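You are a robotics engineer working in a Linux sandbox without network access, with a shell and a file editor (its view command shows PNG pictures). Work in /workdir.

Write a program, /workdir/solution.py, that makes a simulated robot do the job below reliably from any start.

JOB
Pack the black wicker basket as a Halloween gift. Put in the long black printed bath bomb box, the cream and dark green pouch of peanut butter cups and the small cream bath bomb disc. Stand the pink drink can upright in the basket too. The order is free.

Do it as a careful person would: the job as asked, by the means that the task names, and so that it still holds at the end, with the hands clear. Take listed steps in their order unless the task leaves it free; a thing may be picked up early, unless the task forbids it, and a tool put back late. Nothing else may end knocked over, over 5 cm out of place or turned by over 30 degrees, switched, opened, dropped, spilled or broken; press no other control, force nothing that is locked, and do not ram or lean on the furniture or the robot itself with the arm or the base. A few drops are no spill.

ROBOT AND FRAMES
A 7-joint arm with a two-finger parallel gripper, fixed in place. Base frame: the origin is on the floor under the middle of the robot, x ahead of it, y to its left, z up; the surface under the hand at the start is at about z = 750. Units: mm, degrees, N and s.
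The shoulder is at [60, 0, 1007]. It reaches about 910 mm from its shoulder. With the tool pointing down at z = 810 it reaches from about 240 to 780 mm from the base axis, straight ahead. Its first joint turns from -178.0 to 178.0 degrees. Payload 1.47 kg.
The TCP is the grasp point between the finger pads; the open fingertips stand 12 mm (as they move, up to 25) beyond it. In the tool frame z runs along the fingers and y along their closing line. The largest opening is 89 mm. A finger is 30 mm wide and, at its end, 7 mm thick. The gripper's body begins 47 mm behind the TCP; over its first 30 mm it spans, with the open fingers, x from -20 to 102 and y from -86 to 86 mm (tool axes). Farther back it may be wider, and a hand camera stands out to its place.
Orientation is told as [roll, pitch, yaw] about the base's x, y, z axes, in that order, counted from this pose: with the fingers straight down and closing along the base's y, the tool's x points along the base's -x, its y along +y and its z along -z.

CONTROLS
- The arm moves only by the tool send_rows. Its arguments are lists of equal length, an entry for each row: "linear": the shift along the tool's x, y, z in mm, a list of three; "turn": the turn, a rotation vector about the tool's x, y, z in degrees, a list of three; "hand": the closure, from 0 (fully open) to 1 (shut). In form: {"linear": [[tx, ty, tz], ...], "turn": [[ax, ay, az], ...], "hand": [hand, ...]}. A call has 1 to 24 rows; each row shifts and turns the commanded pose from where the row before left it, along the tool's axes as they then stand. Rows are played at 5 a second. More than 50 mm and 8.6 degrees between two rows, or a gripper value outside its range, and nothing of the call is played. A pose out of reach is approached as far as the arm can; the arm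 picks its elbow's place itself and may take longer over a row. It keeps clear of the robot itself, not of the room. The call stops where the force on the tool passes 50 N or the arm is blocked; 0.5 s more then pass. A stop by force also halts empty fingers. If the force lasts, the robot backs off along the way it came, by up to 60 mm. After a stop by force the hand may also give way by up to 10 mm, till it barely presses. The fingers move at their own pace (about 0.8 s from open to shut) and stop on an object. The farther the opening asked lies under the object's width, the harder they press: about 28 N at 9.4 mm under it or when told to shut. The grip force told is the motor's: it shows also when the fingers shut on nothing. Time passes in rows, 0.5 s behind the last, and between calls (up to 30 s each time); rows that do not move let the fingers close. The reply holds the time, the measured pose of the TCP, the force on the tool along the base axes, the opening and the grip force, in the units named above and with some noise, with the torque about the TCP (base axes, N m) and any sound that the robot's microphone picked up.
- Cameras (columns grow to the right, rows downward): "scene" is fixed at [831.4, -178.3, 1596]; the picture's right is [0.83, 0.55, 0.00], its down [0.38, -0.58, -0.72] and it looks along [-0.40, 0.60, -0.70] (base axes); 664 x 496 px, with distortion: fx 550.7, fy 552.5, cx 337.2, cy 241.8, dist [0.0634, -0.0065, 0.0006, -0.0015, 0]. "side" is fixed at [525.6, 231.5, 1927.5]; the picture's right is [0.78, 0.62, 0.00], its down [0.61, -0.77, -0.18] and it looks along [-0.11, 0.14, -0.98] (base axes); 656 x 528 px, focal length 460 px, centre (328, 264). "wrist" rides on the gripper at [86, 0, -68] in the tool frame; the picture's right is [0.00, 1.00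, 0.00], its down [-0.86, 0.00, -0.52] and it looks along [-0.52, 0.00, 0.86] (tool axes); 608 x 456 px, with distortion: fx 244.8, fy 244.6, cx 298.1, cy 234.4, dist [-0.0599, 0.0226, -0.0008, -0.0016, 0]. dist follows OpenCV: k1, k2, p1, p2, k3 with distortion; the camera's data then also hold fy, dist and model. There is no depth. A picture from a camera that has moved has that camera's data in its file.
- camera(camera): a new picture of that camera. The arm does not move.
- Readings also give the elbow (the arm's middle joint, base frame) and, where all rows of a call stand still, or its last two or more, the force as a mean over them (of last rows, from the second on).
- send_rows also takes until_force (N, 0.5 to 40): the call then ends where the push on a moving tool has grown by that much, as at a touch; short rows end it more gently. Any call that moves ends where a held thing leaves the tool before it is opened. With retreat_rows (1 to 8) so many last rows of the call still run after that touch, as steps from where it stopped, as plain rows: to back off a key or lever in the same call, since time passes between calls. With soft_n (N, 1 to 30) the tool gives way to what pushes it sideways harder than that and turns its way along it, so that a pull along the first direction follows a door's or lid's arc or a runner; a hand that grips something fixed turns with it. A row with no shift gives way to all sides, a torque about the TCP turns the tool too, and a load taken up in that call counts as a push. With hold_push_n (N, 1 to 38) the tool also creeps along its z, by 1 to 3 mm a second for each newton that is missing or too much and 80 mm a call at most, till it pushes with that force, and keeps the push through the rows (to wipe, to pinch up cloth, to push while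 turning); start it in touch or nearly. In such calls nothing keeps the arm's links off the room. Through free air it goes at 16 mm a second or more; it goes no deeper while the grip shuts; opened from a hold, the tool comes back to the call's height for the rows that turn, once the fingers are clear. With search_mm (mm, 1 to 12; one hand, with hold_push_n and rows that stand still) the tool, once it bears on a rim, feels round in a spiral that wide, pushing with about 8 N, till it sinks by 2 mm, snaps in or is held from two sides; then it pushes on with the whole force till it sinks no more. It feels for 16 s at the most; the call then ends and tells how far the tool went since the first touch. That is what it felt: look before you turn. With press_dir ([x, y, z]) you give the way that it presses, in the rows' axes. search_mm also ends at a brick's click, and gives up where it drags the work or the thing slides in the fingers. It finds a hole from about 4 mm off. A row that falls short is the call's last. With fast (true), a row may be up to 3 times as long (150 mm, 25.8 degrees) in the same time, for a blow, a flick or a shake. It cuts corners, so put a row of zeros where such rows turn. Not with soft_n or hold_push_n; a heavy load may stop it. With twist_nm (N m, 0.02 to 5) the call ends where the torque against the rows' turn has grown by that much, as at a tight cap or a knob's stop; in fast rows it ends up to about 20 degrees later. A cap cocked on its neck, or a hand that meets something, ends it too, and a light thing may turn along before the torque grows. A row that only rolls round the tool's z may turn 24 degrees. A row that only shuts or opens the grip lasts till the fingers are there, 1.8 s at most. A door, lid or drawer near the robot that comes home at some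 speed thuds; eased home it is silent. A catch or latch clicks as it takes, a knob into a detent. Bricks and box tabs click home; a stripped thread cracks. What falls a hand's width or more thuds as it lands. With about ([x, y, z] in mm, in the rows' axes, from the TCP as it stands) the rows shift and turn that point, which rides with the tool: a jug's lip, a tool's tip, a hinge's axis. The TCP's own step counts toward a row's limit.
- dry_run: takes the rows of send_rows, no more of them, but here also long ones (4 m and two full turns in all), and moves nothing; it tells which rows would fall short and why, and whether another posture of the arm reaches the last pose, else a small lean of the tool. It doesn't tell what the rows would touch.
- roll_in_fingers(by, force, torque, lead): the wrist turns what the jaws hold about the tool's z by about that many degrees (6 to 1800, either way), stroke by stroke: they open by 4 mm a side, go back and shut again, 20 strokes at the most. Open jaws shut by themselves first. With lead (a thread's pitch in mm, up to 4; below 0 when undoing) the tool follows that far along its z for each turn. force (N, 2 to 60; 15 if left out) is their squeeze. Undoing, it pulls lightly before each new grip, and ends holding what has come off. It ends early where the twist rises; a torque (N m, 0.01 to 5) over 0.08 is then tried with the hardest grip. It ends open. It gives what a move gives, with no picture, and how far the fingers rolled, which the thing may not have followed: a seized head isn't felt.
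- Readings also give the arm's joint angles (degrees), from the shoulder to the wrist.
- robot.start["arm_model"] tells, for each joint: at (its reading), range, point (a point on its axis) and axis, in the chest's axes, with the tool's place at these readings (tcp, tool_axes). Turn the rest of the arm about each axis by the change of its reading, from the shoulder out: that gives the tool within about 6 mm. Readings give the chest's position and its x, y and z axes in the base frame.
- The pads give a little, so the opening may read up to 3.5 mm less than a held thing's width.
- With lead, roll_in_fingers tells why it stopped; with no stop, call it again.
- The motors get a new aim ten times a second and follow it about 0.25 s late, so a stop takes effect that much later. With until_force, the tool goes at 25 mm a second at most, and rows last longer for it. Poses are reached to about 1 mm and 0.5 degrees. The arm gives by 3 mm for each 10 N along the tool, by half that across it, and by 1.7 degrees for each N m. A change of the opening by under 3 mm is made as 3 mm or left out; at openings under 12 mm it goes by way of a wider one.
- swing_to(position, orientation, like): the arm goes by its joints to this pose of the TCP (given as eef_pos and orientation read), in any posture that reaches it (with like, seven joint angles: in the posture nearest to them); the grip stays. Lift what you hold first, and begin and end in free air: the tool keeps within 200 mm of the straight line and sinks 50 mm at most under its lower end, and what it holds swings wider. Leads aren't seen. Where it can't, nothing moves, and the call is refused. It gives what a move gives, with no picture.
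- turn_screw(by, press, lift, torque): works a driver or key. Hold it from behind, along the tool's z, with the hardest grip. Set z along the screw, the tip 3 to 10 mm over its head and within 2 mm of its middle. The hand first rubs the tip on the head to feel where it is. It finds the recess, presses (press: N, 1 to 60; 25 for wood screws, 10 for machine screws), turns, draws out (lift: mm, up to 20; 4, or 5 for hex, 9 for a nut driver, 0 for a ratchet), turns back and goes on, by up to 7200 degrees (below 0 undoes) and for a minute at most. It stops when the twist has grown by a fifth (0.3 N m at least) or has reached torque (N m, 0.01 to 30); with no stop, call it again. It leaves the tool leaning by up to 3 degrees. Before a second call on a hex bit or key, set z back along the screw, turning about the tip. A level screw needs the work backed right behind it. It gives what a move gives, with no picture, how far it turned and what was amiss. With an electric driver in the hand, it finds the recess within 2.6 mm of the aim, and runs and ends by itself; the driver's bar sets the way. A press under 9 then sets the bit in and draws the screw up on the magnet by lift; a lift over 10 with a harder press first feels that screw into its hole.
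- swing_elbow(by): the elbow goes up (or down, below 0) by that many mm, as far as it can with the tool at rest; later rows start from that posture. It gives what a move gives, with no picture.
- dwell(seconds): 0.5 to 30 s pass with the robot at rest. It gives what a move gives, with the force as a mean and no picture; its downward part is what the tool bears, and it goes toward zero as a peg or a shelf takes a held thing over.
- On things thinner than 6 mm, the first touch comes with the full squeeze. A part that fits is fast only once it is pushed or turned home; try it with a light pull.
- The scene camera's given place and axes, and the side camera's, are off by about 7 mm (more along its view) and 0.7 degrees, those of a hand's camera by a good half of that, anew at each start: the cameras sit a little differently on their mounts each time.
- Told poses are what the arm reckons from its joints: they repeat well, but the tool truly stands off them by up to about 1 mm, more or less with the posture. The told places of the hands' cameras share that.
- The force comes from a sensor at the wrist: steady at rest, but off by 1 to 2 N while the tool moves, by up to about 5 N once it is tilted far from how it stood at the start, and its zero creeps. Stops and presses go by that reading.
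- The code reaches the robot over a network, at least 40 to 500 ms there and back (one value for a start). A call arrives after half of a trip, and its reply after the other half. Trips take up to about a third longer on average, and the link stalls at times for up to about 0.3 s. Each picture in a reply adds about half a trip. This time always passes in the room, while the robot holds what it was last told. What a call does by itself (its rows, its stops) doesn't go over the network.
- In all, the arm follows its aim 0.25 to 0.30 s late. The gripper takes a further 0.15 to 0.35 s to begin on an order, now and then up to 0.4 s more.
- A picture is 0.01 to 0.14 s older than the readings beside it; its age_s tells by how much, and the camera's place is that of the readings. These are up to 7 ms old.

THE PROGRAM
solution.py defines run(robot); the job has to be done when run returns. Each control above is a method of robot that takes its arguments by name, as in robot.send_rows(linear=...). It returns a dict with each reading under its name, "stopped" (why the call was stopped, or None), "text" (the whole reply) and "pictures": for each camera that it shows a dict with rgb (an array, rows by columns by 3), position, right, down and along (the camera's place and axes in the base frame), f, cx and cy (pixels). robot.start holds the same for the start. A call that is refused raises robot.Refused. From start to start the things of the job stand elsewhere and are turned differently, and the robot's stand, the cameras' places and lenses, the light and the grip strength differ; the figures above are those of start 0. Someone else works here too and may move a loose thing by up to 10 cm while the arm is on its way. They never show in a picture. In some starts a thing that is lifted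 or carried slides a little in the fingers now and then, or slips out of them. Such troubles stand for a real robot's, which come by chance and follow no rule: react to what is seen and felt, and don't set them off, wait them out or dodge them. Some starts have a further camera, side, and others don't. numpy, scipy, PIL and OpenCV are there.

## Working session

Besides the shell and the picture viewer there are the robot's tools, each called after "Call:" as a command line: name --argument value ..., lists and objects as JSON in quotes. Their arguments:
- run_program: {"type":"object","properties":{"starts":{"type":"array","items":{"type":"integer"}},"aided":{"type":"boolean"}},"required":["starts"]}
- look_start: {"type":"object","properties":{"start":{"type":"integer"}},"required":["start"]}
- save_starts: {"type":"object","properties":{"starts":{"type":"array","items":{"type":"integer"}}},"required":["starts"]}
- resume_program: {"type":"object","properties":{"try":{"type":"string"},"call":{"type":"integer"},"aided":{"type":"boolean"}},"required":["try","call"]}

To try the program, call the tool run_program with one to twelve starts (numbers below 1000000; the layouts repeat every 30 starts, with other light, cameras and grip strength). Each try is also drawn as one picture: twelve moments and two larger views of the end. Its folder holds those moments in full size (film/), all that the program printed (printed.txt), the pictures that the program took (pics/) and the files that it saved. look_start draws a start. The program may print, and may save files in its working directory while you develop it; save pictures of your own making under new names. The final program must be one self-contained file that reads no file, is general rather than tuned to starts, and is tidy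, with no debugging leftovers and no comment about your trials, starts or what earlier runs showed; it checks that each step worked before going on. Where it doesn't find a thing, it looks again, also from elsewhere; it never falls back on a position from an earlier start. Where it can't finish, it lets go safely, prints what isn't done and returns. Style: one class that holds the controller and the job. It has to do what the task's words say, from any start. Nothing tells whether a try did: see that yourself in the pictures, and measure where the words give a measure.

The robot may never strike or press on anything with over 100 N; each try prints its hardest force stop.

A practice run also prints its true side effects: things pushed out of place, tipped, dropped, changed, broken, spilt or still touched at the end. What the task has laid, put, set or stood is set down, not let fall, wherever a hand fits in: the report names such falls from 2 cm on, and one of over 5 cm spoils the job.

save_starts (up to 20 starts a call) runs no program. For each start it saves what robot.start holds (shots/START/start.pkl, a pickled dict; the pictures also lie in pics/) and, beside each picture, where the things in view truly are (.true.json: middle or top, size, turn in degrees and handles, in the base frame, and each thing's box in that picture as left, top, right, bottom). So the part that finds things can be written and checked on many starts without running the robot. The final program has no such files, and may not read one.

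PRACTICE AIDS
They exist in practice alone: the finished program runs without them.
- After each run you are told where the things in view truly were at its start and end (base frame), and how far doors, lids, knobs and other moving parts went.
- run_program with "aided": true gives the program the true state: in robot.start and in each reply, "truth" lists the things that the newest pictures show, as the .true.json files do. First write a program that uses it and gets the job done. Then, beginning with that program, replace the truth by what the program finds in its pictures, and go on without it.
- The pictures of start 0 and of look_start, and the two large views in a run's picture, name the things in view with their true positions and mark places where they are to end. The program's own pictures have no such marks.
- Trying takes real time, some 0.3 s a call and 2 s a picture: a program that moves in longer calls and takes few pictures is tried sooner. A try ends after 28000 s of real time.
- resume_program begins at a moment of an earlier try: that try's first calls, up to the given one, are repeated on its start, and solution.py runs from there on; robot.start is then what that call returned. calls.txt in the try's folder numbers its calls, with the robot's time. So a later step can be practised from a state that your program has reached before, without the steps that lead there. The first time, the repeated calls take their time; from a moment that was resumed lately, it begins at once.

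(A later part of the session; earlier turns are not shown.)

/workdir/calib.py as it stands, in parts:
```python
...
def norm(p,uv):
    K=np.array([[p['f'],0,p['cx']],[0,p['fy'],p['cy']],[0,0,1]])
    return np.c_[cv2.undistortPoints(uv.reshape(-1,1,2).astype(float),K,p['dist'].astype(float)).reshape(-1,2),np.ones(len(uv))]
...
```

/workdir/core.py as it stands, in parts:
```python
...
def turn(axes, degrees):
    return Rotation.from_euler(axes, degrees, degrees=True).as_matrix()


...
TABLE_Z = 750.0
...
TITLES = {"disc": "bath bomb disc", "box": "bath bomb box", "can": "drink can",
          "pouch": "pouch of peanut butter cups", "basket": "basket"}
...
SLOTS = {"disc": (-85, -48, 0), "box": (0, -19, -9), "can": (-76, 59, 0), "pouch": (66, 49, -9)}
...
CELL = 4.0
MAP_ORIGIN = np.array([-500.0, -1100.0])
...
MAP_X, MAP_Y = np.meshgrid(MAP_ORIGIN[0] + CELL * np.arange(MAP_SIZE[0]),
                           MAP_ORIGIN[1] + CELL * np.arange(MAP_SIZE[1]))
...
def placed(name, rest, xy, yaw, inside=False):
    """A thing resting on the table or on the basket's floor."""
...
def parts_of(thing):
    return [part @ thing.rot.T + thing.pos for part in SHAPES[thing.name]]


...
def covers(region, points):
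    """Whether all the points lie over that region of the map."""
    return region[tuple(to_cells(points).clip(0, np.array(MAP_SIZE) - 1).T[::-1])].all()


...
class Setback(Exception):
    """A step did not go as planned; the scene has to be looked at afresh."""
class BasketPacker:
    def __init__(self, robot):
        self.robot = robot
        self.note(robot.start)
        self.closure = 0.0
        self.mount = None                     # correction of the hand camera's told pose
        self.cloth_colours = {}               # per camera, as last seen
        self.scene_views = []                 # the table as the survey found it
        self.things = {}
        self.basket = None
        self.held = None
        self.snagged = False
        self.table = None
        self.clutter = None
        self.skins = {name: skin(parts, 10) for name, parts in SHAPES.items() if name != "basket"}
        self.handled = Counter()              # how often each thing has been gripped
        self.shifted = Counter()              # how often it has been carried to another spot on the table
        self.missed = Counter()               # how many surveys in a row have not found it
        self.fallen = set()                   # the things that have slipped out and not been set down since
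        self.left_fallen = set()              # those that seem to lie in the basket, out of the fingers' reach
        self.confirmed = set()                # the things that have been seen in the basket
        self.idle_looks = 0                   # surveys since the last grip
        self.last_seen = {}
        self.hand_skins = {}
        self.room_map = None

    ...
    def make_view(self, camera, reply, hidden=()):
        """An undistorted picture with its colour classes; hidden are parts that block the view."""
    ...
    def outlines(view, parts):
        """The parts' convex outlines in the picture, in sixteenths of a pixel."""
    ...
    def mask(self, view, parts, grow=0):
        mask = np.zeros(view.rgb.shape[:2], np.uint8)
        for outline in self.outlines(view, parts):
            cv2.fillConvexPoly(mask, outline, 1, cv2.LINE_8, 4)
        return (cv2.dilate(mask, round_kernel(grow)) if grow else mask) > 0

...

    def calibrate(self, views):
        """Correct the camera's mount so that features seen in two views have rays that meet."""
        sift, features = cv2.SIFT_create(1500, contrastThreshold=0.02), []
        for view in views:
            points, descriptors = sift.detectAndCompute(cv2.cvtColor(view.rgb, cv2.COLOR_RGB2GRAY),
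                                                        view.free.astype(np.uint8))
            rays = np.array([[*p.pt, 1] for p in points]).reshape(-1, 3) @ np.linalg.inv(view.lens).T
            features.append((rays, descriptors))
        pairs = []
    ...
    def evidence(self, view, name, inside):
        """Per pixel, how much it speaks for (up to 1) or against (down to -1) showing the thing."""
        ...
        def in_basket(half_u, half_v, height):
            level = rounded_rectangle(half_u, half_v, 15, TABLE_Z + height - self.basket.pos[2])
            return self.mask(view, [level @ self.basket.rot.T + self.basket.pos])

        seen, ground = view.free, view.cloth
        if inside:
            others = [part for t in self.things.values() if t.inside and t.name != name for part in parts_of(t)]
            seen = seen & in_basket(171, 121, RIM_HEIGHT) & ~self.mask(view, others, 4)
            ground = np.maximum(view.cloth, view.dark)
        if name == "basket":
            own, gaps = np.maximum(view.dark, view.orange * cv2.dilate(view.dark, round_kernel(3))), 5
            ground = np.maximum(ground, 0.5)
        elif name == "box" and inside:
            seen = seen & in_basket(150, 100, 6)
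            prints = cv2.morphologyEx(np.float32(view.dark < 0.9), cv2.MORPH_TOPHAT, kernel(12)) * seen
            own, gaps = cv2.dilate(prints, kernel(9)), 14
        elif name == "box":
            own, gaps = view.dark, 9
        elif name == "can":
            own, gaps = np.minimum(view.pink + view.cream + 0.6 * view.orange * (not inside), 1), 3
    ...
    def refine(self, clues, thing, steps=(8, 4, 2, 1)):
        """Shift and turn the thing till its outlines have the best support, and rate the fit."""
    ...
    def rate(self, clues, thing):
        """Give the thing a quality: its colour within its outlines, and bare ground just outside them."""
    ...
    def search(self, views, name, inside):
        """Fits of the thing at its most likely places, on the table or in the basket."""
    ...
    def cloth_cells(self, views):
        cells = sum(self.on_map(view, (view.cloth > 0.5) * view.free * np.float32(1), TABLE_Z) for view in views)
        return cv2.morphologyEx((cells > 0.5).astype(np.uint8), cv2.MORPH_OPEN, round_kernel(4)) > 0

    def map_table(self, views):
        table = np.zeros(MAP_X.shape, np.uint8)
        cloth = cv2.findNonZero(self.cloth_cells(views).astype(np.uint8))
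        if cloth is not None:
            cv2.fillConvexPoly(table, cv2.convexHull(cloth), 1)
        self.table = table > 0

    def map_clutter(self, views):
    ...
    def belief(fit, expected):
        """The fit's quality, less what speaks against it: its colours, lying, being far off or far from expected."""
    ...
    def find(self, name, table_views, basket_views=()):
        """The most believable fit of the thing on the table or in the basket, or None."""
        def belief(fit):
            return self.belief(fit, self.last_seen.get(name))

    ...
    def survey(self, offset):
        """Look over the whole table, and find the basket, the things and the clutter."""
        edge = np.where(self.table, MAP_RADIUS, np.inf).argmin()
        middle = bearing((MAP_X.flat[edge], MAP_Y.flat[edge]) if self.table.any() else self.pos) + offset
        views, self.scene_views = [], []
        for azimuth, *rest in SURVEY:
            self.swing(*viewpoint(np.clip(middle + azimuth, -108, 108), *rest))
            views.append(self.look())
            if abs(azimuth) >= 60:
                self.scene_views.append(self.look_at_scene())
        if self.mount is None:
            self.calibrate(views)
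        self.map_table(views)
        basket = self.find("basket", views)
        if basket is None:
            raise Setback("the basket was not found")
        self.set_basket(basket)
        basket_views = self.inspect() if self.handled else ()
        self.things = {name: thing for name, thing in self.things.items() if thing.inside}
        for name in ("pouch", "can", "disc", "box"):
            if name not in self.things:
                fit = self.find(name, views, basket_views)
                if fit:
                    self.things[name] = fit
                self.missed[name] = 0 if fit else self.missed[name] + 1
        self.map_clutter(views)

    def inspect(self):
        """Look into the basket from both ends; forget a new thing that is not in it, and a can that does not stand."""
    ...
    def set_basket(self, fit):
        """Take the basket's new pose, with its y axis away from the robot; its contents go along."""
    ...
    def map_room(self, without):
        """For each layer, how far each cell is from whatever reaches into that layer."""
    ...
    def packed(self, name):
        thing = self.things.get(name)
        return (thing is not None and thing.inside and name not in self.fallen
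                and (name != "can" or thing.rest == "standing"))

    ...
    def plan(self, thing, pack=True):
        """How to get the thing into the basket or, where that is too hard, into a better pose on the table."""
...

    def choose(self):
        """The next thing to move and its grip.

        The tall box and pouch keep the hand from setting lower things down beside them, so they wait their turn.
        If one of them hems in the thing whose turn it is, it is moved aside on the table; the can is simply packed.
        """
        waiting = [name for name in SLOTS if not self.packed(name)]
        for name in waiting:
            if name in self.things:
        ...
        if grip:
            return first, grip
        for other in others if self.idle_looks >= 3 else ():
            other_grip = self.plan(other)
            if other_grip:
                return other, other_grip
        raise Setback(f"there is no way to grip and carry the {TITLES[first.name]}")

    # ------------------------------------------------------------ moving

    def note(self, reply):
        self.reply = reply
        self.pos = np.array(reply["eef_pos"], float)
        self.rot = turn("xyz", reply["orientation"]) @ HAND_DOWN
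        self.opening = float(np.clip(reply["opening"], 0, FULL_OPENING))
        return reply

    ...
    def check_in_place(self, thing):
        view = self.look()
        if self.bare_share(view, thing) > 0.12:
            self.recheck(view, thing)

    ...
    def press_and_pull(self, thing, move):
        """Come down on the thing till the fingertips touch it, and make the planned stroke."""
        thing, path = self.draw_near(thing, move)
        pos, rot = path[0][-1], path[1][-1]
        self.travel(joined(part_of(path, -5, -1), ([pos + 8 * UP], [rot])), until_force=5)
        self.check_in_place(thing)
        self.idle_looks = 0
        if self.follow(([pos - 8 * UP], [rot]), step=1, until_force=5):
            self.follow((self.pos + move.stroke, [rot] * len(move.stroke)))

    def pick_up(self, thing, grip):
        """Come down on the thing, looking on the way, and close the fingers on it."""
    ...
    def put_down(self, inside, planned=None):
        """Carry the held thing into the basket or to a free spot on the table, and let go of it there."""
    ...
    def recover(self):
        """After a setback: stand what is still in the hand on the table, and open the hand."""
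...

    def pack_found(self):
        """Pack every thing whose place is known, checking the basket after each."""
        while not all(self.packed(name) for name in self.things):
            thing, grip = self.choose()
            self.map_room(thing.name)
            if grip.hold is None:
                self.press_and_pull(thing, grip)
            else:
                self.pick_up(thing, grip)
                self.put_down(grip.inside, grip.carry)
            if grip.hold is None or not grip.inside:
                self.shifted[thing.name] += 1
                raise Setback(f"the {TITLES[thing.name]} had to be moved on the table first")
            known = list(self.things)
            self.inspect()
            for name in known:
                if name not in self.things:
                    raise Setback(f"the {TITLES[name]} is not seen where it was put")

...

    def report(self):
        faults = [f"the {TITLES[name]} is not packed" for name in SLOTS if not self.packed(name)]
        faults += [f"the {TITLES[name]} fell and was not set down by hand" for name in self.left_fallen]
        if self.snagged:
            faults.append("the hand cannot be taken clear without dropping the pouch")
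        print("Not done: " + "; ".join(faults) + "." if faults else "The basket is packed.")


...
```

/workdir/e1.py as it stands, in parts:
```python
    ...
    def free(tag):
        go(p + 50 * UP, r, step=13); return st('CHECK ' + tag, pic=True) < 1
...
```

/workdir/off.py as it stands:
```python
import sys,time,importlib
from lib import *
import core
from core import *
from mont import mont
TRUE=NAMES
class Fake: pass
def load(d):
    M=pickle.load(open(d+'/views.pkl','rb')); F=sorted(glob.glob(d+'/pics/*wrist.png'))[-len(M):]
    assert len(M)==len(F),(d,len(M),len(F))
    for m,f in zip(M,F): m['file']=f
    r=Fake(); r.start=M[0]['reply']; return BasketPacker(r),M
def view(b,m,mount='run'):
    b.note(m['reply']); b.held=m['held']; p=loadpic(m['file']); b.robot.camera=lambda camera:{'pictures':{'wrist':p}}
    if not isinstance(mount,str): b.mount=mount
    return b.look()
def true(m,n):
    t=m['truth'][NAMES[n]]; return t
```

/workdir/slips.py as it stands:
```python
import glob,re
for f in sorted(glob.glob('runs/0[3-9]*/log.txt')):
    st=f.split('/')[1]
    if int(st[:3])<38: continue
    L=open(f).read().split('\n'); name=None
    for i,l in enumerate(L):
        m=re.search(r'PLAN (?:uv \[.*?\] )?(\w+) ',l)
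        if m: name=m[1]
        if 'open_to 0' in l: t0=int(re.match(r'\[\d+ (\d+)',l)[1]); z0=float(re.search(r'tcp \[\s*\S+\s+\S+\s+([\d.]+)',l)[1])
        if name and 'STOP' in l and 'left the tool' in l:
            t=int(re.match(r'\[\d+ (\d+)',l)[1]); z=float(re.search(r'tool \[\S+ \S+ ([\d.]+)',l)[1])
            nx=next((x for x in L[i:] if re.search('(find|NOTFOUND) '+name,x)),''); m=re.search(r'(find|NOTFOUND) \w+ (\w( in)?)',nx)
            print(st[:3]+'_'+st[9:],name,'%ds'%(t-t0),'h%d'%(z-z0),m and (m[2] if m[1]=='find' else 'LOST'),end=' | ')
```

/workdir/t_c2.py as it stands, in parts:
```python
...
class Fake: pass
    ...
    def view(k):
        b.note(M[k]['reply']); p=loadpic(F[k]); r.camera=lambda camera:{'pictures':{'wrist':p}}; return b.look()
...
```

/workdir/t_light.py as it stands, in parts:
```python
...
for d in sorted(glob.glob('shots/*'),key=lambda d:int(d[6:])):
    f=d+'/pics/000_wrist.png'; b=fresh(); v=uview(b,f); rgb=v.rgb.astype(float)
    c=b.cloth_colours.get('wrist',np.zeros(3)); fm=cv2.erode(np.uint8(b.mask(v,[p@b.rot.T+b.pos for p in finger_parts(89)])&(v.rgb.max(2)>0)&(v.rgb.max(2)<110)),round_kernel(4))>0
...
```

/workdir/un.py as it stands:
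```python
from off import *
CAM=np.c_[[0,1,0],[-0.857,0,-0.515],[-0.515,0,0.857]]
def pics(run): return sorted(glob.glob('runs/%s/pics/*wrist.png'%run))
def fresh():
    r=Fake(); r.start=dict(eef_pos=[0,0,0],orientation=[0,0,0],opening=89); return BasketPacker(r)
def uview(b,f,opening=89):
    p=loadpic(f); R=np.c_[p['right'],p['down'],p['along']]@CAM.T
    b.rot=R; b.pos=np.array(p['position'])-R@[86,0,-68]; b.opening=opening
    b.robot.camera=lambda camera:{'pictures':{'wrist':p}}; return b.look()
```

View /workdir/runs/072_start428/film.png

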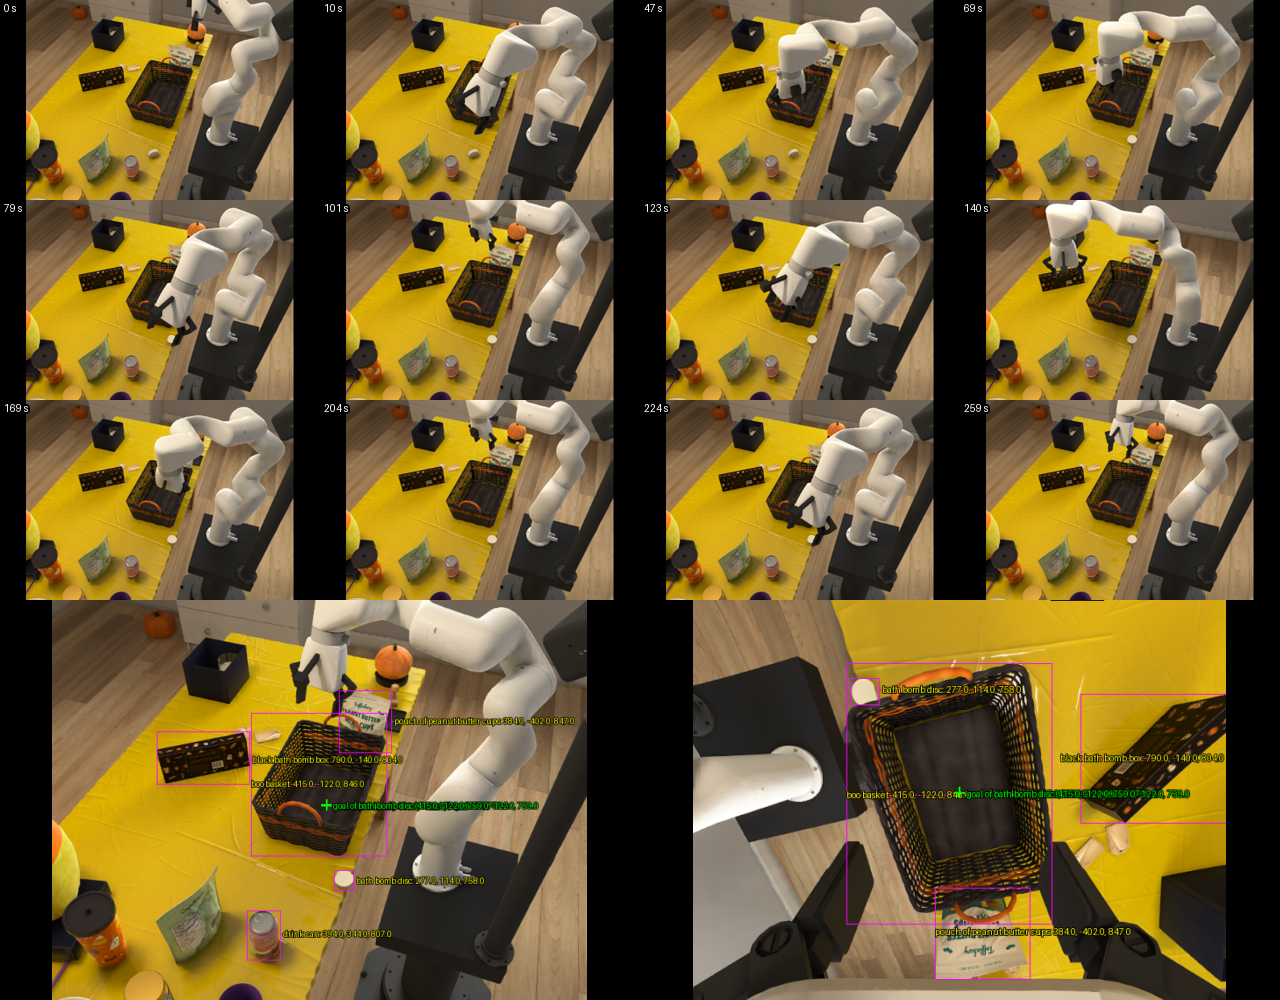

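```bash
cd /workdir && cat > t_428.py <<'E'
import sys,importlib
from un import *
import un
M=importlib.import_module(sys.argv[1] if len(sys.argv)>1 else 'core')
F=pics('072_start428'); N={int(f.split('/')[-1][:3]):f for f in F}
def fresh():
    r=Fake(); r.start=dict(eef_pos=[0,0,0],orientation=[0,0,0],opening=89); return M.BasketPacker(r)
b=fresh()
S=[[2,5,7,10,13,15,18,20,22,25],[46,49,51,54,57,59,62,64,67,69],[78,81,83,86,89,91,93,96,98,101],[116,119,121,123,126,128,130,133,135,137]]
for k,s in enumerate(S):
    V=[uview(b,N[n]) for n in s]
    if b.mount is None: b.calibrate(V)
    b.map_table(V); b.set_basket(b.find('basket',V))
    exp=np.array([300,100,950.]) if k else None
    C=sorted(b.search(V,'disc',False),key=lambda c:-b.belief(c,exp))
    print(k,'covers',M.covers(b.table,np.array([277,114.])))
    for c in C[:3]: print('  ',c.rest,c.pos.round(),'fill %.2f spill %.2f bel %.2f px %d'%(c.fill,c.spill,b.belief(c,exp),c.pixels))
    if k:
        cl=[b.evidence(v,'disc',False) for v in V]
        c=b.rate(cl,M.placed('disc','lying',(277,114),0)); print('   true','fill %.2f spill %.2f bel %.2f px %d'%(c.fill,c.spill,b.belief(c,exp),c.pixels))
        c=b.refine(cl,M.placed('disc','lying',(277,114),0)); print('   ref',c.pos,'fill %.2f spill %.2f bel %.2f px %d'%(c.fill,c.spill,b.belief(c,exp),c.pixels))
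    if k==1:
        T=[]
        for v,c in zip(V,cl):
            q=(np.array([277,114,758.])-v.eye)@v.project.T; u=(q[:2]/q[2]).astype(int)
            if 30<u[0]<578 and 30<u[1]<426:
                a=v.rgb[u[1]-30:u[1]+30,u[0]-30:u[0]+30]; e=np.uint8((c.value[u[1]-30:u[1]+30,u[0]-30:u[0]+30]+1)*127)
                T.append(cv2.resize(np.r_[a,np.dstack([e]*3)],None,fx=3,fy=3,interpolation=0))
        cv2.imwrite('v/a.png',np.concatenate(T,1)[...,::-1])
E
OMP_NUM_THREADS=1 python t_428.py
```

```text
0 covers True
   standing [338. 225. 774.] fill 0.80 spill 0.17 bel 0.63 px 2585
   standing [ 673. -337.  774.] fill 0.79 spill 0.49 bel 0.05 px 3207
   standing [ 450. -644.  774.] fill 0.73 spill 0.53 bel -0.05 px 1725
1 covers True
   lying [274. 113. 758.] fill 0.93 spill 0.48 bel 0.20 px 3357
   standing [278. 121. 774.] fill 0.90 spill 0.60 bel 0.17 px 2711
   standing [ 451. -640.  774.] fill 0.76 spill 0.45 bel 0.06 px 1979
   true fill 0.92 spill 0.43 bel 0.24 px 3399
   ref [274. 113. 758.] fill 0.93 spill 0.48 bel 0.20 px 3357
2 covers True
   standing [285. 118. 774.] fill 0.91 spill 0.45 bel 0.33 px 2691
   lying [276. 113. 758.] fill 0.93 spill 0.36 bel 0.32 px 3196
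   standing [ 673. -339.  774.] fill 0.77 spill 0.47 bel 0.05 px 2886
   true fill 0.93 spill 0.36 bel 0.32 px 3180
   ref [276. 113. 758.] fill 0.93 spill 0.36 bel 0.32 px 3196
3 covers True
   lying [276. 112. 758.] fill 0.93 spill 0.44 bel 0.23 px 3194
   standing [282. 120. 774.] fill 0.90 spill 0.55 bel 0.21 px 2618
   standing [ 674. -336.  774.] fill 0.78 spill 0.49 bel 0.03 px 3214
   true fill 0.92 spill 0.44 bel 0.23 px 3211
   ref [276. 112. 758.] fill 0.93 spill 0.44 bel 0.23 px 3194
```

View /workdir/v/a.png

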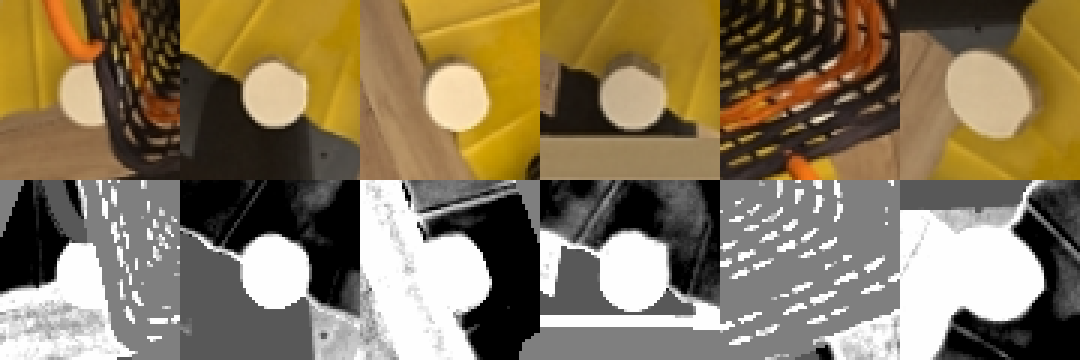

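View /workdir/runs/072_start426/film.png

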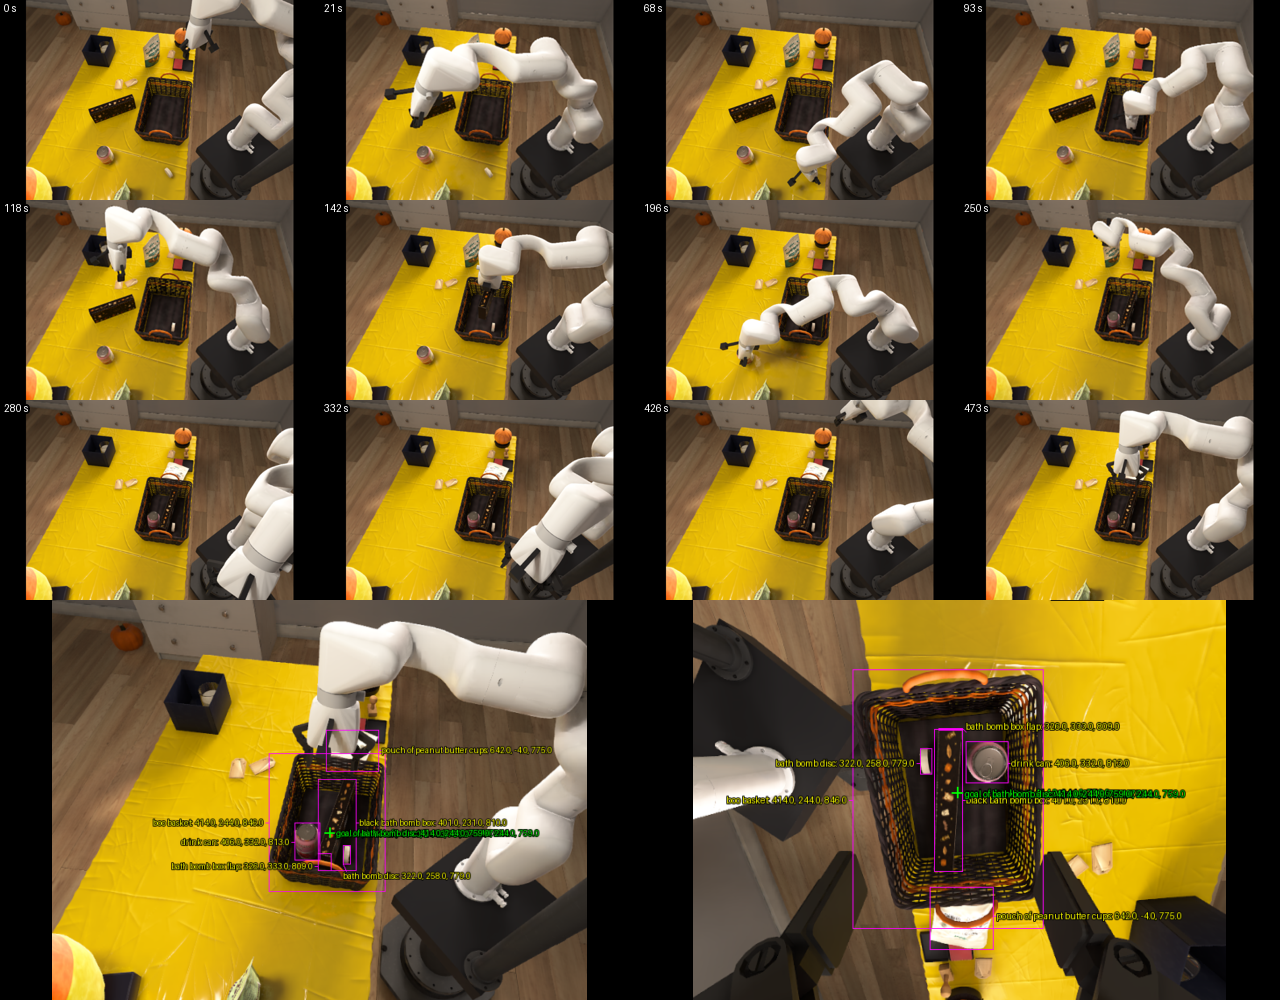

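```bash
cd /workdir && cat runs/072_start426/printed.txt; ls runs/072_start426/pics/*wrist.png | sed 's/.*\///;s/_wrist.png//' | tr '\n' ' '; awk '{print $1,$2,$4}' runs/072_start426/calls.txt | sed -n 100,150p | tr '\n' ';'; cat t_c2.py | head -50; cat exp_pouch.py | tail -60
```

```text
Setback: stopped in row 20: the held thing left the tool; the commanded pose is now the measured one.
Setback: there is no way to grip and carry the pouch of peanut butter cups.
Setback: there is no way to grip and carry the pouch of peanut butter cups.
Setback: there is no way to grip and carry the pouch of peanut butter cups.
Setback: there is no way to grip and carry the pouch of peanut butter cups.
Not done: the pouch of peanut butter cups is not packed.
000 002 005 008 010 013 016 018 021 023 026 031 034 037 057 060 065 068 070 089 092 097 099 102 117 120 124 127 129 138 141 143 145 148 150 152 154 156 159 161 164 167 170 172 174 177 179 181 183 185 188 190 192 196 199 201 203 206 208 210 212 214 217 219 221 224 227 229 231 234 236 238 240 242 244 247 249 100 246.5 send_rows;101 246.9 camera;102 250.4 send_rows;103 250.8 camera;104 254.0 send_rows;105 254.4 camera;106 255.1 camera;107 257.5 send_rows;108 259.5 send_rows;109 264.2 send_rows;110 266.1 dwell;111 268.2 send_rows;112 270.9 swing_to;113 271.3 camera;114 272.0 camera;115 274.1 swing_to;116 274.5 camera;117 276.8 swing_to;118 277.2 camera;119 279.2 swing_to;120 279.6 camera;121 280.2 camera;122 282.5 swing_to;123 282.8 camera;124 285.6 swing_to;125 286.0 camera;126 288.1 swing_to;127 288.4 camera;128 291.2 swing_to;129 291.6 camera;130 295.0 swing_to;131 295.4 camera;132 301.4 swing_to;133 301.8 camera;134 308.2 swing_to;135 308.6 camera;136 313.8 swing_to;137 314.2 camera;138 318.4 send_rows;139 321.6 swing_to;140 322.0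 camera;141 322.6 camera;142 325.5 swing_to;143 325.9 camera;144 328.9 swing_to;145 329.2 camera;146 331.5 swing_to;147 331.9 camera;148 332.5 camera;149 334.7 swing_to;150 335.1 camera;import sys,importlib,glob,pickle,numpy as np
from lib import loadpic,NAMES
from multiprocessing import Pool
import cv2; cv2.setNumThreads(1)
C=importlib.import_module(sys.argv[1]); names=sys.argv[2].split(',')
class Fake: pass
def one(d):
    M=pickle.load(open(d+'/views.pkl','rb')); F=sorted(glob.glob(d+'/pics/*wrist.png'))[-len(M):]
    r=Fake(); r.start=M[0]['reply']; b=C.BasketPacker(r); b.mount=M[-1]['mount']
    def view(k):
        b.note(M[k]['reply']); p=loadpic(F[k]); r.camera=lambda camera:{'pictures':{'wrist':p}}; return b.look()
    V=[view(k) for k in range(10)]; T=M[9]['truth']; b.map_table(V); t=T[NAMES['basket']]; b.set_basket(C.placed('basket','standing',t['centre'],t['yaw'])); out={}
    for n in names:
        Fs=b.search(V,n,False); c=np.array(T[NAMES[n]]['centre']); B=lambda f:b.belief(f,None); e=lambda f:np.linalg.norm(f.pos[:2]-c[:2])
        good=[f for f in Fs if e(f)<30 and f.rest=='standing']; bad=[f for f in Fs if not(e(f)<30 and f.rest=='standing')]
        g=max(good,key=B) if good else None; x=max(bad,key=B)
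        out[n]=(B(g) if g else -1,B(x),e(g) if g else 99,abs(C.wrap(g.yaw-T[NAMES[n]]['yaw'],180)) if g and n!='can' else 0)
        if g:   # the close look
            for k in range(10,len(M)):
                t=M[k]['truth'][NAMES[n]]; z=M[k]['rot'][:,2]; aim=M[k]['pos']+100*z
                if n in M[k]['things'] and not M[k]['things'][n].inside and np.linalg.norm(np.subtract(t['centre'],c))<2 and np.linalg.norm(aim[:2]-c[:2])<40 and abs(aim[2]-c[2]-{'disc':10,'can':28,'box':26,'pouch':80}[n])<18:
                    f=b.refit([view(k)],g); out[n+' close']=(f.fill,f.bare,e(f),abs(C.wrap(f.yaw-t['yaw'],180)) if n!='can' else 0); break
    return d[5:].replace('start',''),out
runs=[d for p in ('043','044','045','048','050','056') for d in sorted(glob.glob('runs/%s_*'%p))]
with Pool(2) as P: R=dict(P.map(one,runs,1))
pickle.dump(R,open('cache/c2_%s.pkl'%sys.argv[1],'wb'))
f=lambda L:' '.join('%s:%.2f'%(k,v) for v,k in L)
for n in names:
    X={k:v[n] for k,v in R.items()}; A=np.array(list(X.values()))
    print(n,'median',np.median(A,0).round(2),'\n  low',f(sorted((v[0],k) for k,v in X.items())[:4]),'\n  false',f(sorted((v[1],k) for k,v in X.items())[-4:]),'\n  margin',f(sorted((v[0]-v[1],k) for k,v in X.items())[:4]),'\n  err',f(sorted((v[2],k) for k,v in X.items())[-3:]),'yaw',f(sorted((v[3],k) for k,v in X.items())[-3:]))
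    X={k:v[n+' close'] for k,v in R.items() if n+' close' in v}
    if X: print('  close',len(X),np.median(list(X.values()),0).round(2),'fill',f(sorted((v[0],k) for k,v in X.items())[:2]),'bare',f(sorted((v[1],k) for k,v in X.items())[-2:]),'err',f(sorted((v[2],k) for k,v in X.items())[-2:]),'yaw',f(sorted((v[3],k) for k,v in X.items())[-4:]))

def run(robot):
    spy = Spy(robot); d = Dev(spy); T = spy.th; spy.busy = TRUE['pouch']
    d.clutter = np.zeros(MAP_X.shape, np.float32); d.mount = np.zeros(6); opn = lambda o: BasketPacker.open_to(d, o)
    for az in (-45, 45):
        if TRUE['pouch'] in T: break
        d.swing(*viewpoint(bearing(d.pos) + az, 450, 1230, 33)); d.look()
    t = T[TRUE['pouch']]; p = placed('pouch', 'standing', t['centre'], t['yaw'])
    def load(): return -d.note(spy.dwell(seconds=0.6))['mean force'][2]
    def go(pos, rot, **k): return d.follow(([pos], [rot]), **k)
    def free(pos, rot, zero):
        go(pos + 65 * UP, rot, step=13); v = load() - zero
        if v > 1: go(pos, rot, step=13)
        return v < 1
    try:
        g = [g for g in d.grips(p) if g.lean == 0][0]; rot = g.rot; xy = g.pos * [1, 1, 0]
        d.swing(*[a[0] for a in d.approach(g.pos, rot)]); opn(89); go(xy + 1020 * UP, rot); zero = load(); spy.log('tilt', g.tilt)
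        for h in HEIGHTS:
            pos = xy + (750 + h) * UP; go(pos, rot, step=20); opn(0); o = d.opening
            s1 = go(pos + 100 * UP, rot, step=20); go(pos + 100 * UP + 60 * rot[:, 1], rot, step=25); go(pos + 100 * UP, rot, step=25); w = load() - zero; d.look(); c = T[TRUE['pouch']]['centre']
            go(pos + 30 * UP, rot, step=20); go(pos - 10 * UP, rot, step=3, until_force=3); pos = d.pos; res = 'stuck'
            opn(89)
            if free(pos, rot, zero): res = 'free'
            elif go(pos - 20 * UP, rot, step=5) or free(pos, rot, zero): res = 'push20'
            elif go(pos - 40 * UP, rot, step=5) or free(pos, rot, zero): res = 'push40'
            elif go(pos, turn('z', 25) @ rot) or go(pos, turn('z', -25) @ rot) or go(pos, rot) or free(pos, rot, zero): res = 'roll'
            elif go(pos + 30 * rot[:, 1], rot, step=8) or go(pos - 30 * rot[:, 1], rot, step=8) or go(pos, rot, step=8) or free(pos, rot, zero): res = 'side'
            d.look(); c2 = T[TRUE['pouch']]['centre']; spy.log('RES h', h, 'open %.1f w %.1f hang %.0f down %.0f' % (o, w, 947 - c[2], pos[2] - 750), res, c2)
            if res == 'stuck' or c2[2] < 825: break
            xy = (np.array(c2) + rot[:, 0] * 0) * [1, 1, 0]
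    except Exception: spy.log(traceback.format_exc())
```

```bash
cd /workdir && cat > t_426.py <<'E'
import sys,importlib
from un import *
M=importlib.import_module(sys.argv[1] if len(sys.argv)>1 else 'core')
F=pics('072_start426'); N={int(f.split('/')[-1][:3]):f for f in F}
def fresh():
    r=Fake(); r.start=dict(eef_pos=[0,0,0],orientation=[0,0,0],opening=89); return M.BasketPacker(r)
b=fresh()
ks=sorted(N); print(ks)
S=[ks[1:11]]+[[k for k in ks if k>=138][:10]]
for k,s in enumerate(S):
    V=[uview(b,N[n]) for n in s]
    if b.mount is None: b.calibrate(V)
    b.map_table(V); b.set_basket(b.find('basket',V))
exp=np.array([600,50,1100.])
C=sorted(b.search(V,'pouch',False),key=lambda c:-b.belief(c,exp))
for c in C[:4]: print('  ',c.rest,c.pos.round(),c.yaw,'fill %.2f spill %.2f bel %.2f px %d'%(c.fill,c.spill,b.belief(c,exp),c.pixels))
T=[]
for v in V:
    q=(np.array([642,-4,775.])-v.eye)@v.project.T; u=(q[:2]/q[2]).astype(int)
    if 0<u[0]<608 and 0<u[1]<456 and v.free[u[1],u[0]]:
        im=v.rgb.copy()
        for o in b.outlines(v,M.parts_of(C[0])): cv2.polylines(im,[o],True,(255,0,255),1,cv2.LINE_8,4)
        im=cv2.copyMakeBorder(im,90,90,90,90,0); T.append(cv2.resize(im[u[1]:u[1]+180,u[0]:u[0]+180],None,fx=2,fy=2,interpolation=cv2.INTER_CUBIC))
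while len(T)%4: T.append(0*T[0])
cv2.imwrite('v/a.png',np.concatenate([np.concatenate(T[i:i+4],1) for i in range(0,len(T),4)])[...,::-1])
E
OMP_NUM_THREADS=1 python t_426.py; python slips.py 2>/dev/null | grep -i pouch | cut -c1-200
```

```text
[0, 2, 5, 8, 10, 13, 16, 18, 21, 23, 26, 31, 34, 37, 57, 60, 65, 68, 70, 89, 92, 97, 99, 102, 117, 120, 124, 127, 129, 138, 141, 143, 145, 148, 150, 152, 154, 156, 159, 161, 164, 167, 170, 172, 174, 177, 179, 181, 183, 185, 188, 190, 192, 196, 199, 201, 203, 206, 208, 210, 212, 214, 217, 219, 221, 224, 227, 229, 231, 234, 236, 238, 240, 242, 244, 247, 249]
   lying [638.  -4. 780.] 34.626743558819996 fill 0.75 spill 0.13 bel 0.62 px 28221
   lying [638.  -7. 780.] 219.25348711763996 fill 0.70 spill 0.19 bel 0.51 px 28534
   standing [608.  37. 848.] 214.19268292682926 fill 0.58 spill 0.45 bel 0.26 px 16889
   standing [622.  21. 848.] 51.66219512195123 fill 0.59 spill 0.52 bel 0.19 px 16093
043_1 pouch 5s h39 s | 043_20 pouch 4s h120 s | 045_103 pouch 5s h252 s | 045_103 pouch 3s h52 None | 045_104 can 8s h56 l | 045_104 pouch 4s h152 s | 045_106 box 12s h192 l | 045_106 box 13s h208 l |
```

View /workdir/v/a.png

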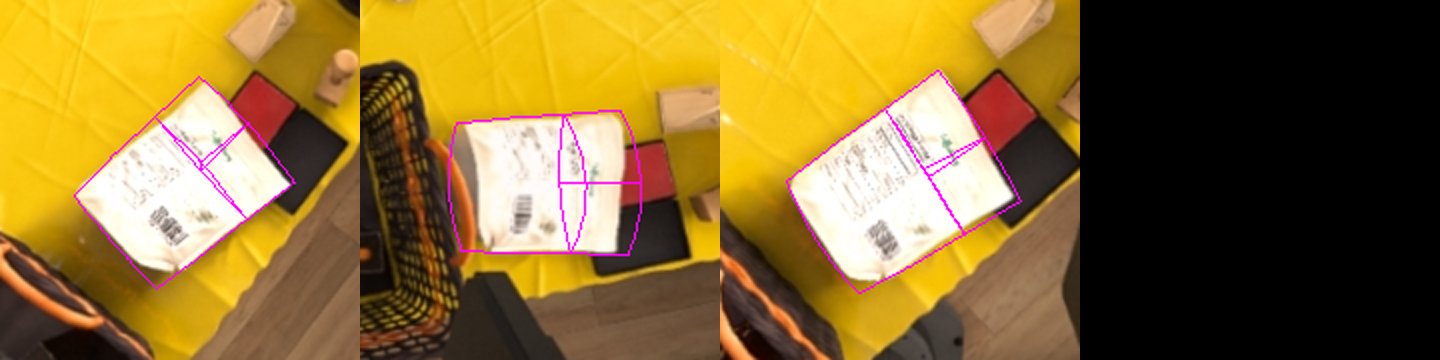

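```bash
cd /workdir && python - <<'E'
s=open('core.py').read()
s=s.replace("""            ground = np.maximum(view.cloth, view.dark)
        if name == "basket":""","""            ground = np.maximum(view.cloth, view.dark)
        elif name == "disc":    # beyond the table's edge, the floor can have its colour
            seen = seen & self.mask(view, [self.table_top])
        if name == "basket":""")
s=s.replace("""        table = np.zeros(MAP_X.shape, np.uint8)
        cloth = cv2.findNonZero(self.cloth_cells(views).astype(np.uint8))
        if cloth is not None:
            cv2.fillConvexPoly(table, cv2.convexHull(cloth), 1)
        self.table = table > 0
""","""        table = np.zeros(MAP_X.shape, np.uint8)
        cloth = cv2.findNonZero(self.cloth_cells(views).astype(np.uint8))
        if cloth is not None:
            cv2.fillConvexPoly(table, cv2.convexHull(cloth), 1)
        self.table = table > 0
""")
s=s.replace("""            seen = seen & self.mask(view, [self.table_top])""","""            seen = seen & self.shows_table(view)""")
s=s.replace("""    def calibrate(self, views):""","""    def shows_table(self, view):
        \"\"\"The pixels whose rays end on the table.\"\"\"
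        cell_to_ray = np.c_[[CELL, 0, 0], [0, CELL, 0], np.r_[MAP_ORIGIN, TABLE_Z] - view.eye]
        return cv2.warpPerspective(np.uint8(self.table), view.project @ cell_to_ray, view.free.shape[::-1]) > 0

    def calibrate(self, views):""")
open('core.py','w').write(s)
E
OMP_NUM_THREADS=1 python t_428.py; time OMP_NUM_THREADS=1 python t_c2.py core disc;  OMP_NUM_THREADS=1 python t_c2.py core_v10 disc
```

```text
0 covers True
   standing [338. 225. 774.] fill 0.80 spill 0.17 bel 0.63 px 2585
   standing [ 673. -337.  774.] fill 0.79 spill 0.49 bel 0.05 px 3207
   standing [ 450. -644.  774.] fill 0.73 spill 0.53 bel -0.05 px 1725
1 covers True
   lying [278. 113. 758.] fill 0.93 spill 0.23 bel 0.63 px 2659
   standing [286. 121. 774.] fill 0.91 spill 0.36 bel 0.42 px 2214
   standing [ 451. -640.  774.] fill 0.76 spill 0.45 bel 0.06 px 1979
   true fill 0.94 spill 0.24 bel 0.62 px 2601
   ref [278. 113. 758.] fill 0.93 spill 0.23 bel 0.63 px 2659
2 covers True
   lying [277. 112. 758.] fill 0.95 spill 0.20 bel 0.76 px 2032
   standing [289. 117. 774.] fill 0.85 spill 0.25 bel 0.63 px 2003
   standing [ 673. -339.  774.] fill 0.77 spill 0.47 bel 0.05 px 2886
   true fill 0.95 spill 0.21 bel 0.73 px 2025
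   ref [277. 112. 758.] fill 0.95 spill 0.20 bel 0.76 px 2032
3 covers True
   lying [278. 112. 758.] fill 0.93 spill 0.28 bel 0.52 px 2187
   standing [289. 118. 774.] fill 0.85 spill 0.33 bel 0.41 px 2008
   standing [ 674. -336.  774.] fill 0.78 spill 0.49 bel 0.03 px 3214
   true fill 0.95 spill 0.29 bel 0.50 px 2109
   ref [278. 112. 758.] fill 0.93 spill 0.28 bel 0.52 px 2187
disc median [0.82 0.06 1.14 0.94] 
  low 044_86:0.59 056_386:0.67 043_24:0.68 048_116:0.69 
  false 044_63:0.17 056_341:0.17 045_101:0.21 044_60:0.30 
  margin 044_60:0.40 050_211:0.58 044_86:0.61 044_75:0.61 
  err 044_86:2.94 048_114:3.92 044_60:4.18 yaw 048_116:3.88 043_20:6.00 045_110:8.29
  close 63 [0.92 0.05 1.08 1.29] fill 050_212:0.75 044_88:0.81 bare 056_328:0.15 050_212:0.20 err 048_114:4.22 050_212:6.47 yaw 044_88:6.29 050_215:7.63 050_220:9.00 050_212:22.38
disc median [0.82 0.06 1.14 0.94] 
  low 044_86:0.59 056_386:0.67 043_24:0.68 048_116:0.69 
  false 044_63:0.17 056_341:0.17 045_101:0.21 044_60:0.30 
  margin 044_60:0.40 050_211:0.58 044_86:0.61 044_75:0.61 
  err 044_86:2.94 048_114:3.92 044_60:4.18 yaw 048_116:3.88 043_20:6.00 045_110:8.29
  close 63 [0.92 0.05 1.08 1.29] fill 050_212:0.75 044_88:0.81 bare 056_328:0.15 050_212:0.20 err 048_114:4.22 050_212:6.47 yaw 044_88:6.29 050_215:7.63 050_220:9.00 050_212:22.38
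real	1m4.629s
user	2m1.279s
sys	0m2.478s
```

```bash
cd /workdir && python - <<'E'
s=open('core.py').read()
def rep(a,b):
    global s
    assert s.count(a)==1,(s.count(a),a)
    s=s.replace(a,b)
rep("""        self.missed = Counter()               # how many surveys in a row have not found it
""","""        self.vain = Counter()                 # how often in a row its turn has come without a grip
""")
rep("""        self.idle_looks = 0                   # surveys since the last grip
""","")
rep("""                self.missed[name] = 0 if fit else self.missed[name] + 1
""","")
a=s.index("    def choose(self):"); b=s.index("    # ------------------------------------------------------------ moving")
s=s[:a]+'''    def waiting(self):
        """The things still to be packed, in order. After three vain turns a thing goes last; after five it is left."""
        names = [name for name in SLOTS if not self.packed(name) and self.vain[name] < 5]
        return sorted(names, key=lambda name: self.vain[name] >= 3)

    def choose(self):
        """The next thing to move and its grip.

        The tall box and pouch keep the hand from setting lower things down beside them, so they wait their turn.
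        If one of them hems in the thing whose turn it is, it is moved aside on the table; the can is simply packed.
        """
        name, *later = self.waiting()
        self.vain[name] += 1
        if name not in self.things:
            raise Setback(f"the {TITLES[name]} was not found")
        first = self.things[name]
        grip = self.plan(first)
        if grip is None and first.inside and name in self.fallen:
            self.fallen.remove(name)
            self.left_fallen.add(name)
            raise Setback(f"the {TITLES[name]} fell into the basket and cannot be gripped there")
        others = [thing for thing in self.things.values() if thing.name in later and self.vain[thing.name] < 3]
        for other in sorted(others, key=lambda thing: np.linalg.norm(thing.pos - first.pos)):
            is_can, gap = other.name == "can", np.linalg.norm(other.pos - first.pos)
            if (gap < 260 if grip is None else gap < 170 and grip.room < (16 if is_can else 6)):
                other_grip = self.plan(other, pack=is_can)
                if other_grip:
                    self.vain.update({name: -1, other.name: 1})
                    return other, other_grip
        if grip is None:
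            raise Setback(f"there is no way to grip and carry the {TITLES[name]}")
        return first, grip

'''+s[b:]
rep("""        self.check_in_place(thing)
        self.idle_looks = 0
""","""        self.check_in_place(thing)
        self.vain[thing.name] = 0
""")
rep("""            self.idle_looks = 0
            del self.things""","""            self.vain[thing.name] = 0
            del self.things""")
a=s.index("    def pack_found(self):"); b=s.index("    def report(self):")
s=s[:a]+'''    def pack_next(self):
        """Pack one thing and check the basket, or bring the thing into a better pose on the table."""
        thing, grip = self.choose()
        self.map_room(thing.name)
        if grip.hold is None:
            self.press_and_pull(thing, grip)
        else:
            self.pick_up(thing, grip)
            self.put_down(grip.inside, grip.carry)
        if grip.hold is None or not grip.inside:
            self.shifted[thing.name] += 1
            raise Setback(f"the {TITLES[thing.name]} had to be moved on the table first")
        known = list(self.things)
        self.inspect()
        for name in known:
            if name not in self.things:
                raise Setback(f"the {TITLES[name]} is not seen where it was put")

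    def pack(self):
        """Do the job; after each setback, look afresh from other viewpoints."""
        self.map_table([self.make_view(camera, self.robot.start) for camera in self.robot.start["pictures"]])
        for attempt in range(20):
            try:
                self.survey((0, 8, -8)[attempt % 3])
                while self.waiting():
                    self.pack_next()
            except (Setback, self.robot.Refused) as setback:
                print(f"Setback: {setback}.")
                if not self.snagged:
                    with contextlib.suppress(Setback, self.robot.Refused):
                        self.recover()
            if self.snagged or not self.waiting():
                break
        self.report()

'''+s[b:]
open('core.py','w').write(s)
E
grep -n "idle_looks\|missed\|pack_found" core.py tail.py t_mc.py t_wall.py; awk 'length>120' core.py; cat exp_lie.py | tail -40; cat key2.sh; grep -h "PLAN pouch" runs/05[06]_*/log.txt runs/048_*/log.txt | head -3
```

```text
t_mc.py:17:    b=make(seed); out='%d'%seed; b.idle_looks=1; t0=time.time()
t_mc.py:22:            if b.idle_looks>=3: return 'FAIL '+out+' | '+str(e)[-20:]+' '+' '.join('%s r%.0f y%.0f'%(n,np.hypot(*(t.pos-SHOULDER)[:2]),wrap(t.yaw-bearing(t.pos))) for n,t in b.things.items() if not t.inside)
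t_mc.py:23:            b.idle_looks=3; out+=' | stuck'; continue
t_mc.py:25:        out+=' | %s%s c%.0f r%.0f'%(n,'' if g.inside else ' TABLE',g.total,g.room); b.things[n]=g.carry.place.thing; b.last_seen[n]=b.things[n].pos; b.idle_looks=0
t_mc.py:26:        if not g.inside: b.shifted[n]+=1; b.idle_looks=1
t_wall.py:23:    out='%d %s %s gap%.0f uv %.0f %.0f yaw%.0f r%.0f'%(seed,m.name,m.rest,b.gap,uv[0],uv[1],wrap(m.yaw-b.basket.yaw),np.hypot(*(m.pos-SHOULDER)[:2])); b.idle_looks=1

def run(robot):
    spy = Spy(robot); d = Dev(spy); T = spy.th; N = spy.busy = TRUE['pouch']
    d.clutter = np.zeros(MAP_X.shape, np.float32); d.mount = np.zeros(6); opn = lambda o: BasketPacker.open_to(d, o)
    def go(pos, rot, **k): return d.follow(([np.array(pos, float)], [rot]), **k)
    def st(*a): spy.log('RES', *a, {k: v for k, v in T[N].items() if k in ('centre', 'yaw', 'size')}, 'tcp', d.pos, 'open', d.opening, 'f', d.reply['force'])
    def rel(*steps, **k): d.note(spy.send_rows(linear=[(d.rot.T @ x).tolist() for x in steps], turn=[[0, 0, 0]] * len(steps), hand=[d.closure] * len(steps), **k))
    try:
        if T[N]['centre'][1] > 200:
            r = turn('z', 180) @ HAND_DOWN; go([703, 180, 860], r); opn(60); go([703, 180, 790], r, step=4, until_force=4); rel(-2 * UP, *[np.array([-6, -14, 0])] * 8); go(d.pos + 70 * UP, r); d.look(); st('dragged')
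        TOP = np.array(T[N]['centre']) * [1, 1, 0] + [7, 88, 750]; F = turn('z', -3.5); A = F[:, 1]; LEAN, END = 14, -20
        hand = lambda lean: F @ turn('x', -lean) @ turn('z', 180) @ HAND_DOWN
        r = hand(LEAN); tipz = lambda o: -30 + np.sqrt(55**2 - (o / 2 - 9) ** 2); sg = np.sign(dot(r[:, 1], A))
        tcp = lambda o, y, z: TOP + y * A + z * UP - r @ [0, sg * (o / 2 + 7), tipz(o)]
        go(tcp(89, 22, 90), r); opn(89); go(tcp(89, 22, 25), r); go(tcp(89, 22, -4), r, step=2, until_force=12); st('touch', d.pos - tcp(89, 22, 0)); d.look()
        O = np.r_[np.linspace(89, 0, 9), 0, 0]; P = [d.pos] + [tcp(o, 22 - (89 - o) * 0.85, -0.5) for o in O[1:]]; d.closure = 1
        d.note(spy.send_rows(linear=[(r.T @ x).tolist() for x in np.diff(P, axis=0)], turn=[[0, 0, 0]] * 10, hand=(1 - O[1:] / 89).tolist())); st('shut'); d.look()
        B = TOP - 192 * A; a = np.arange(10, 81, 10)
        d.follow(([B + F @ turn('x', k) @ F.T @ (P[-1] - B) for k in a], [hand(LEAN + (END - LEAN) * k / 80) for k in a])); st('up', d.load()); d.look()
        opn(89); go(d.pos + 60 * UP, d.rot); st('free', d.load()); go(np.array([640, 130, 1060.]), turn('y', -15) @ hand(0)); d.look(); st('end')
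    except Exception: spy.log(traceback.format_exc())
for d in "$@"; do echo "== $d"; grep -E "MOVED|PRINT|NOTFOUND|DROP|left the|Error|Trace|PLAN|find .* l " $d/log.txt | grep -v "on purpose" | grep -vE "PLAN.* standing in s .*cost [0-9]+ [0-9]{1,2} " | sed -E 's/ j \[.*//; s/PLAN uv \[[^]]*\] /PLAN /; s/; the commanded.*//; s/PRINT (Setback: )?//; s/ bare.*ERR/ ERR/; s/ next.*//; s/^\[([0-9]+) [0-9]+s\]/\1/; s/\.0\b//g; s/ +/ /g; s/ tcp .*//' | cut -c1-120 | awk '{k=$2 $3 $4 $5 $6} c[k]++<2'; done
[151 301s] PLAN pouch standing in s z [0. 0.] w 2 room 61.0 cost 7 27 j [ 16.  44.   0.  60.   0.  76. -71.] 1s
[95 212s] PLAN pouch standing in s z [-58. -46.] w 2 room 98.0 cost 100 122 j [-45.  63.  -0.  45. -42.  40.  79.] 1s
[127 320s] PLAN pouch standing in s z [17. -0.] w 2 room 87.0 cost 11 32 j [14. 45.  0. 60. -9. 70. 65.] 2s
```

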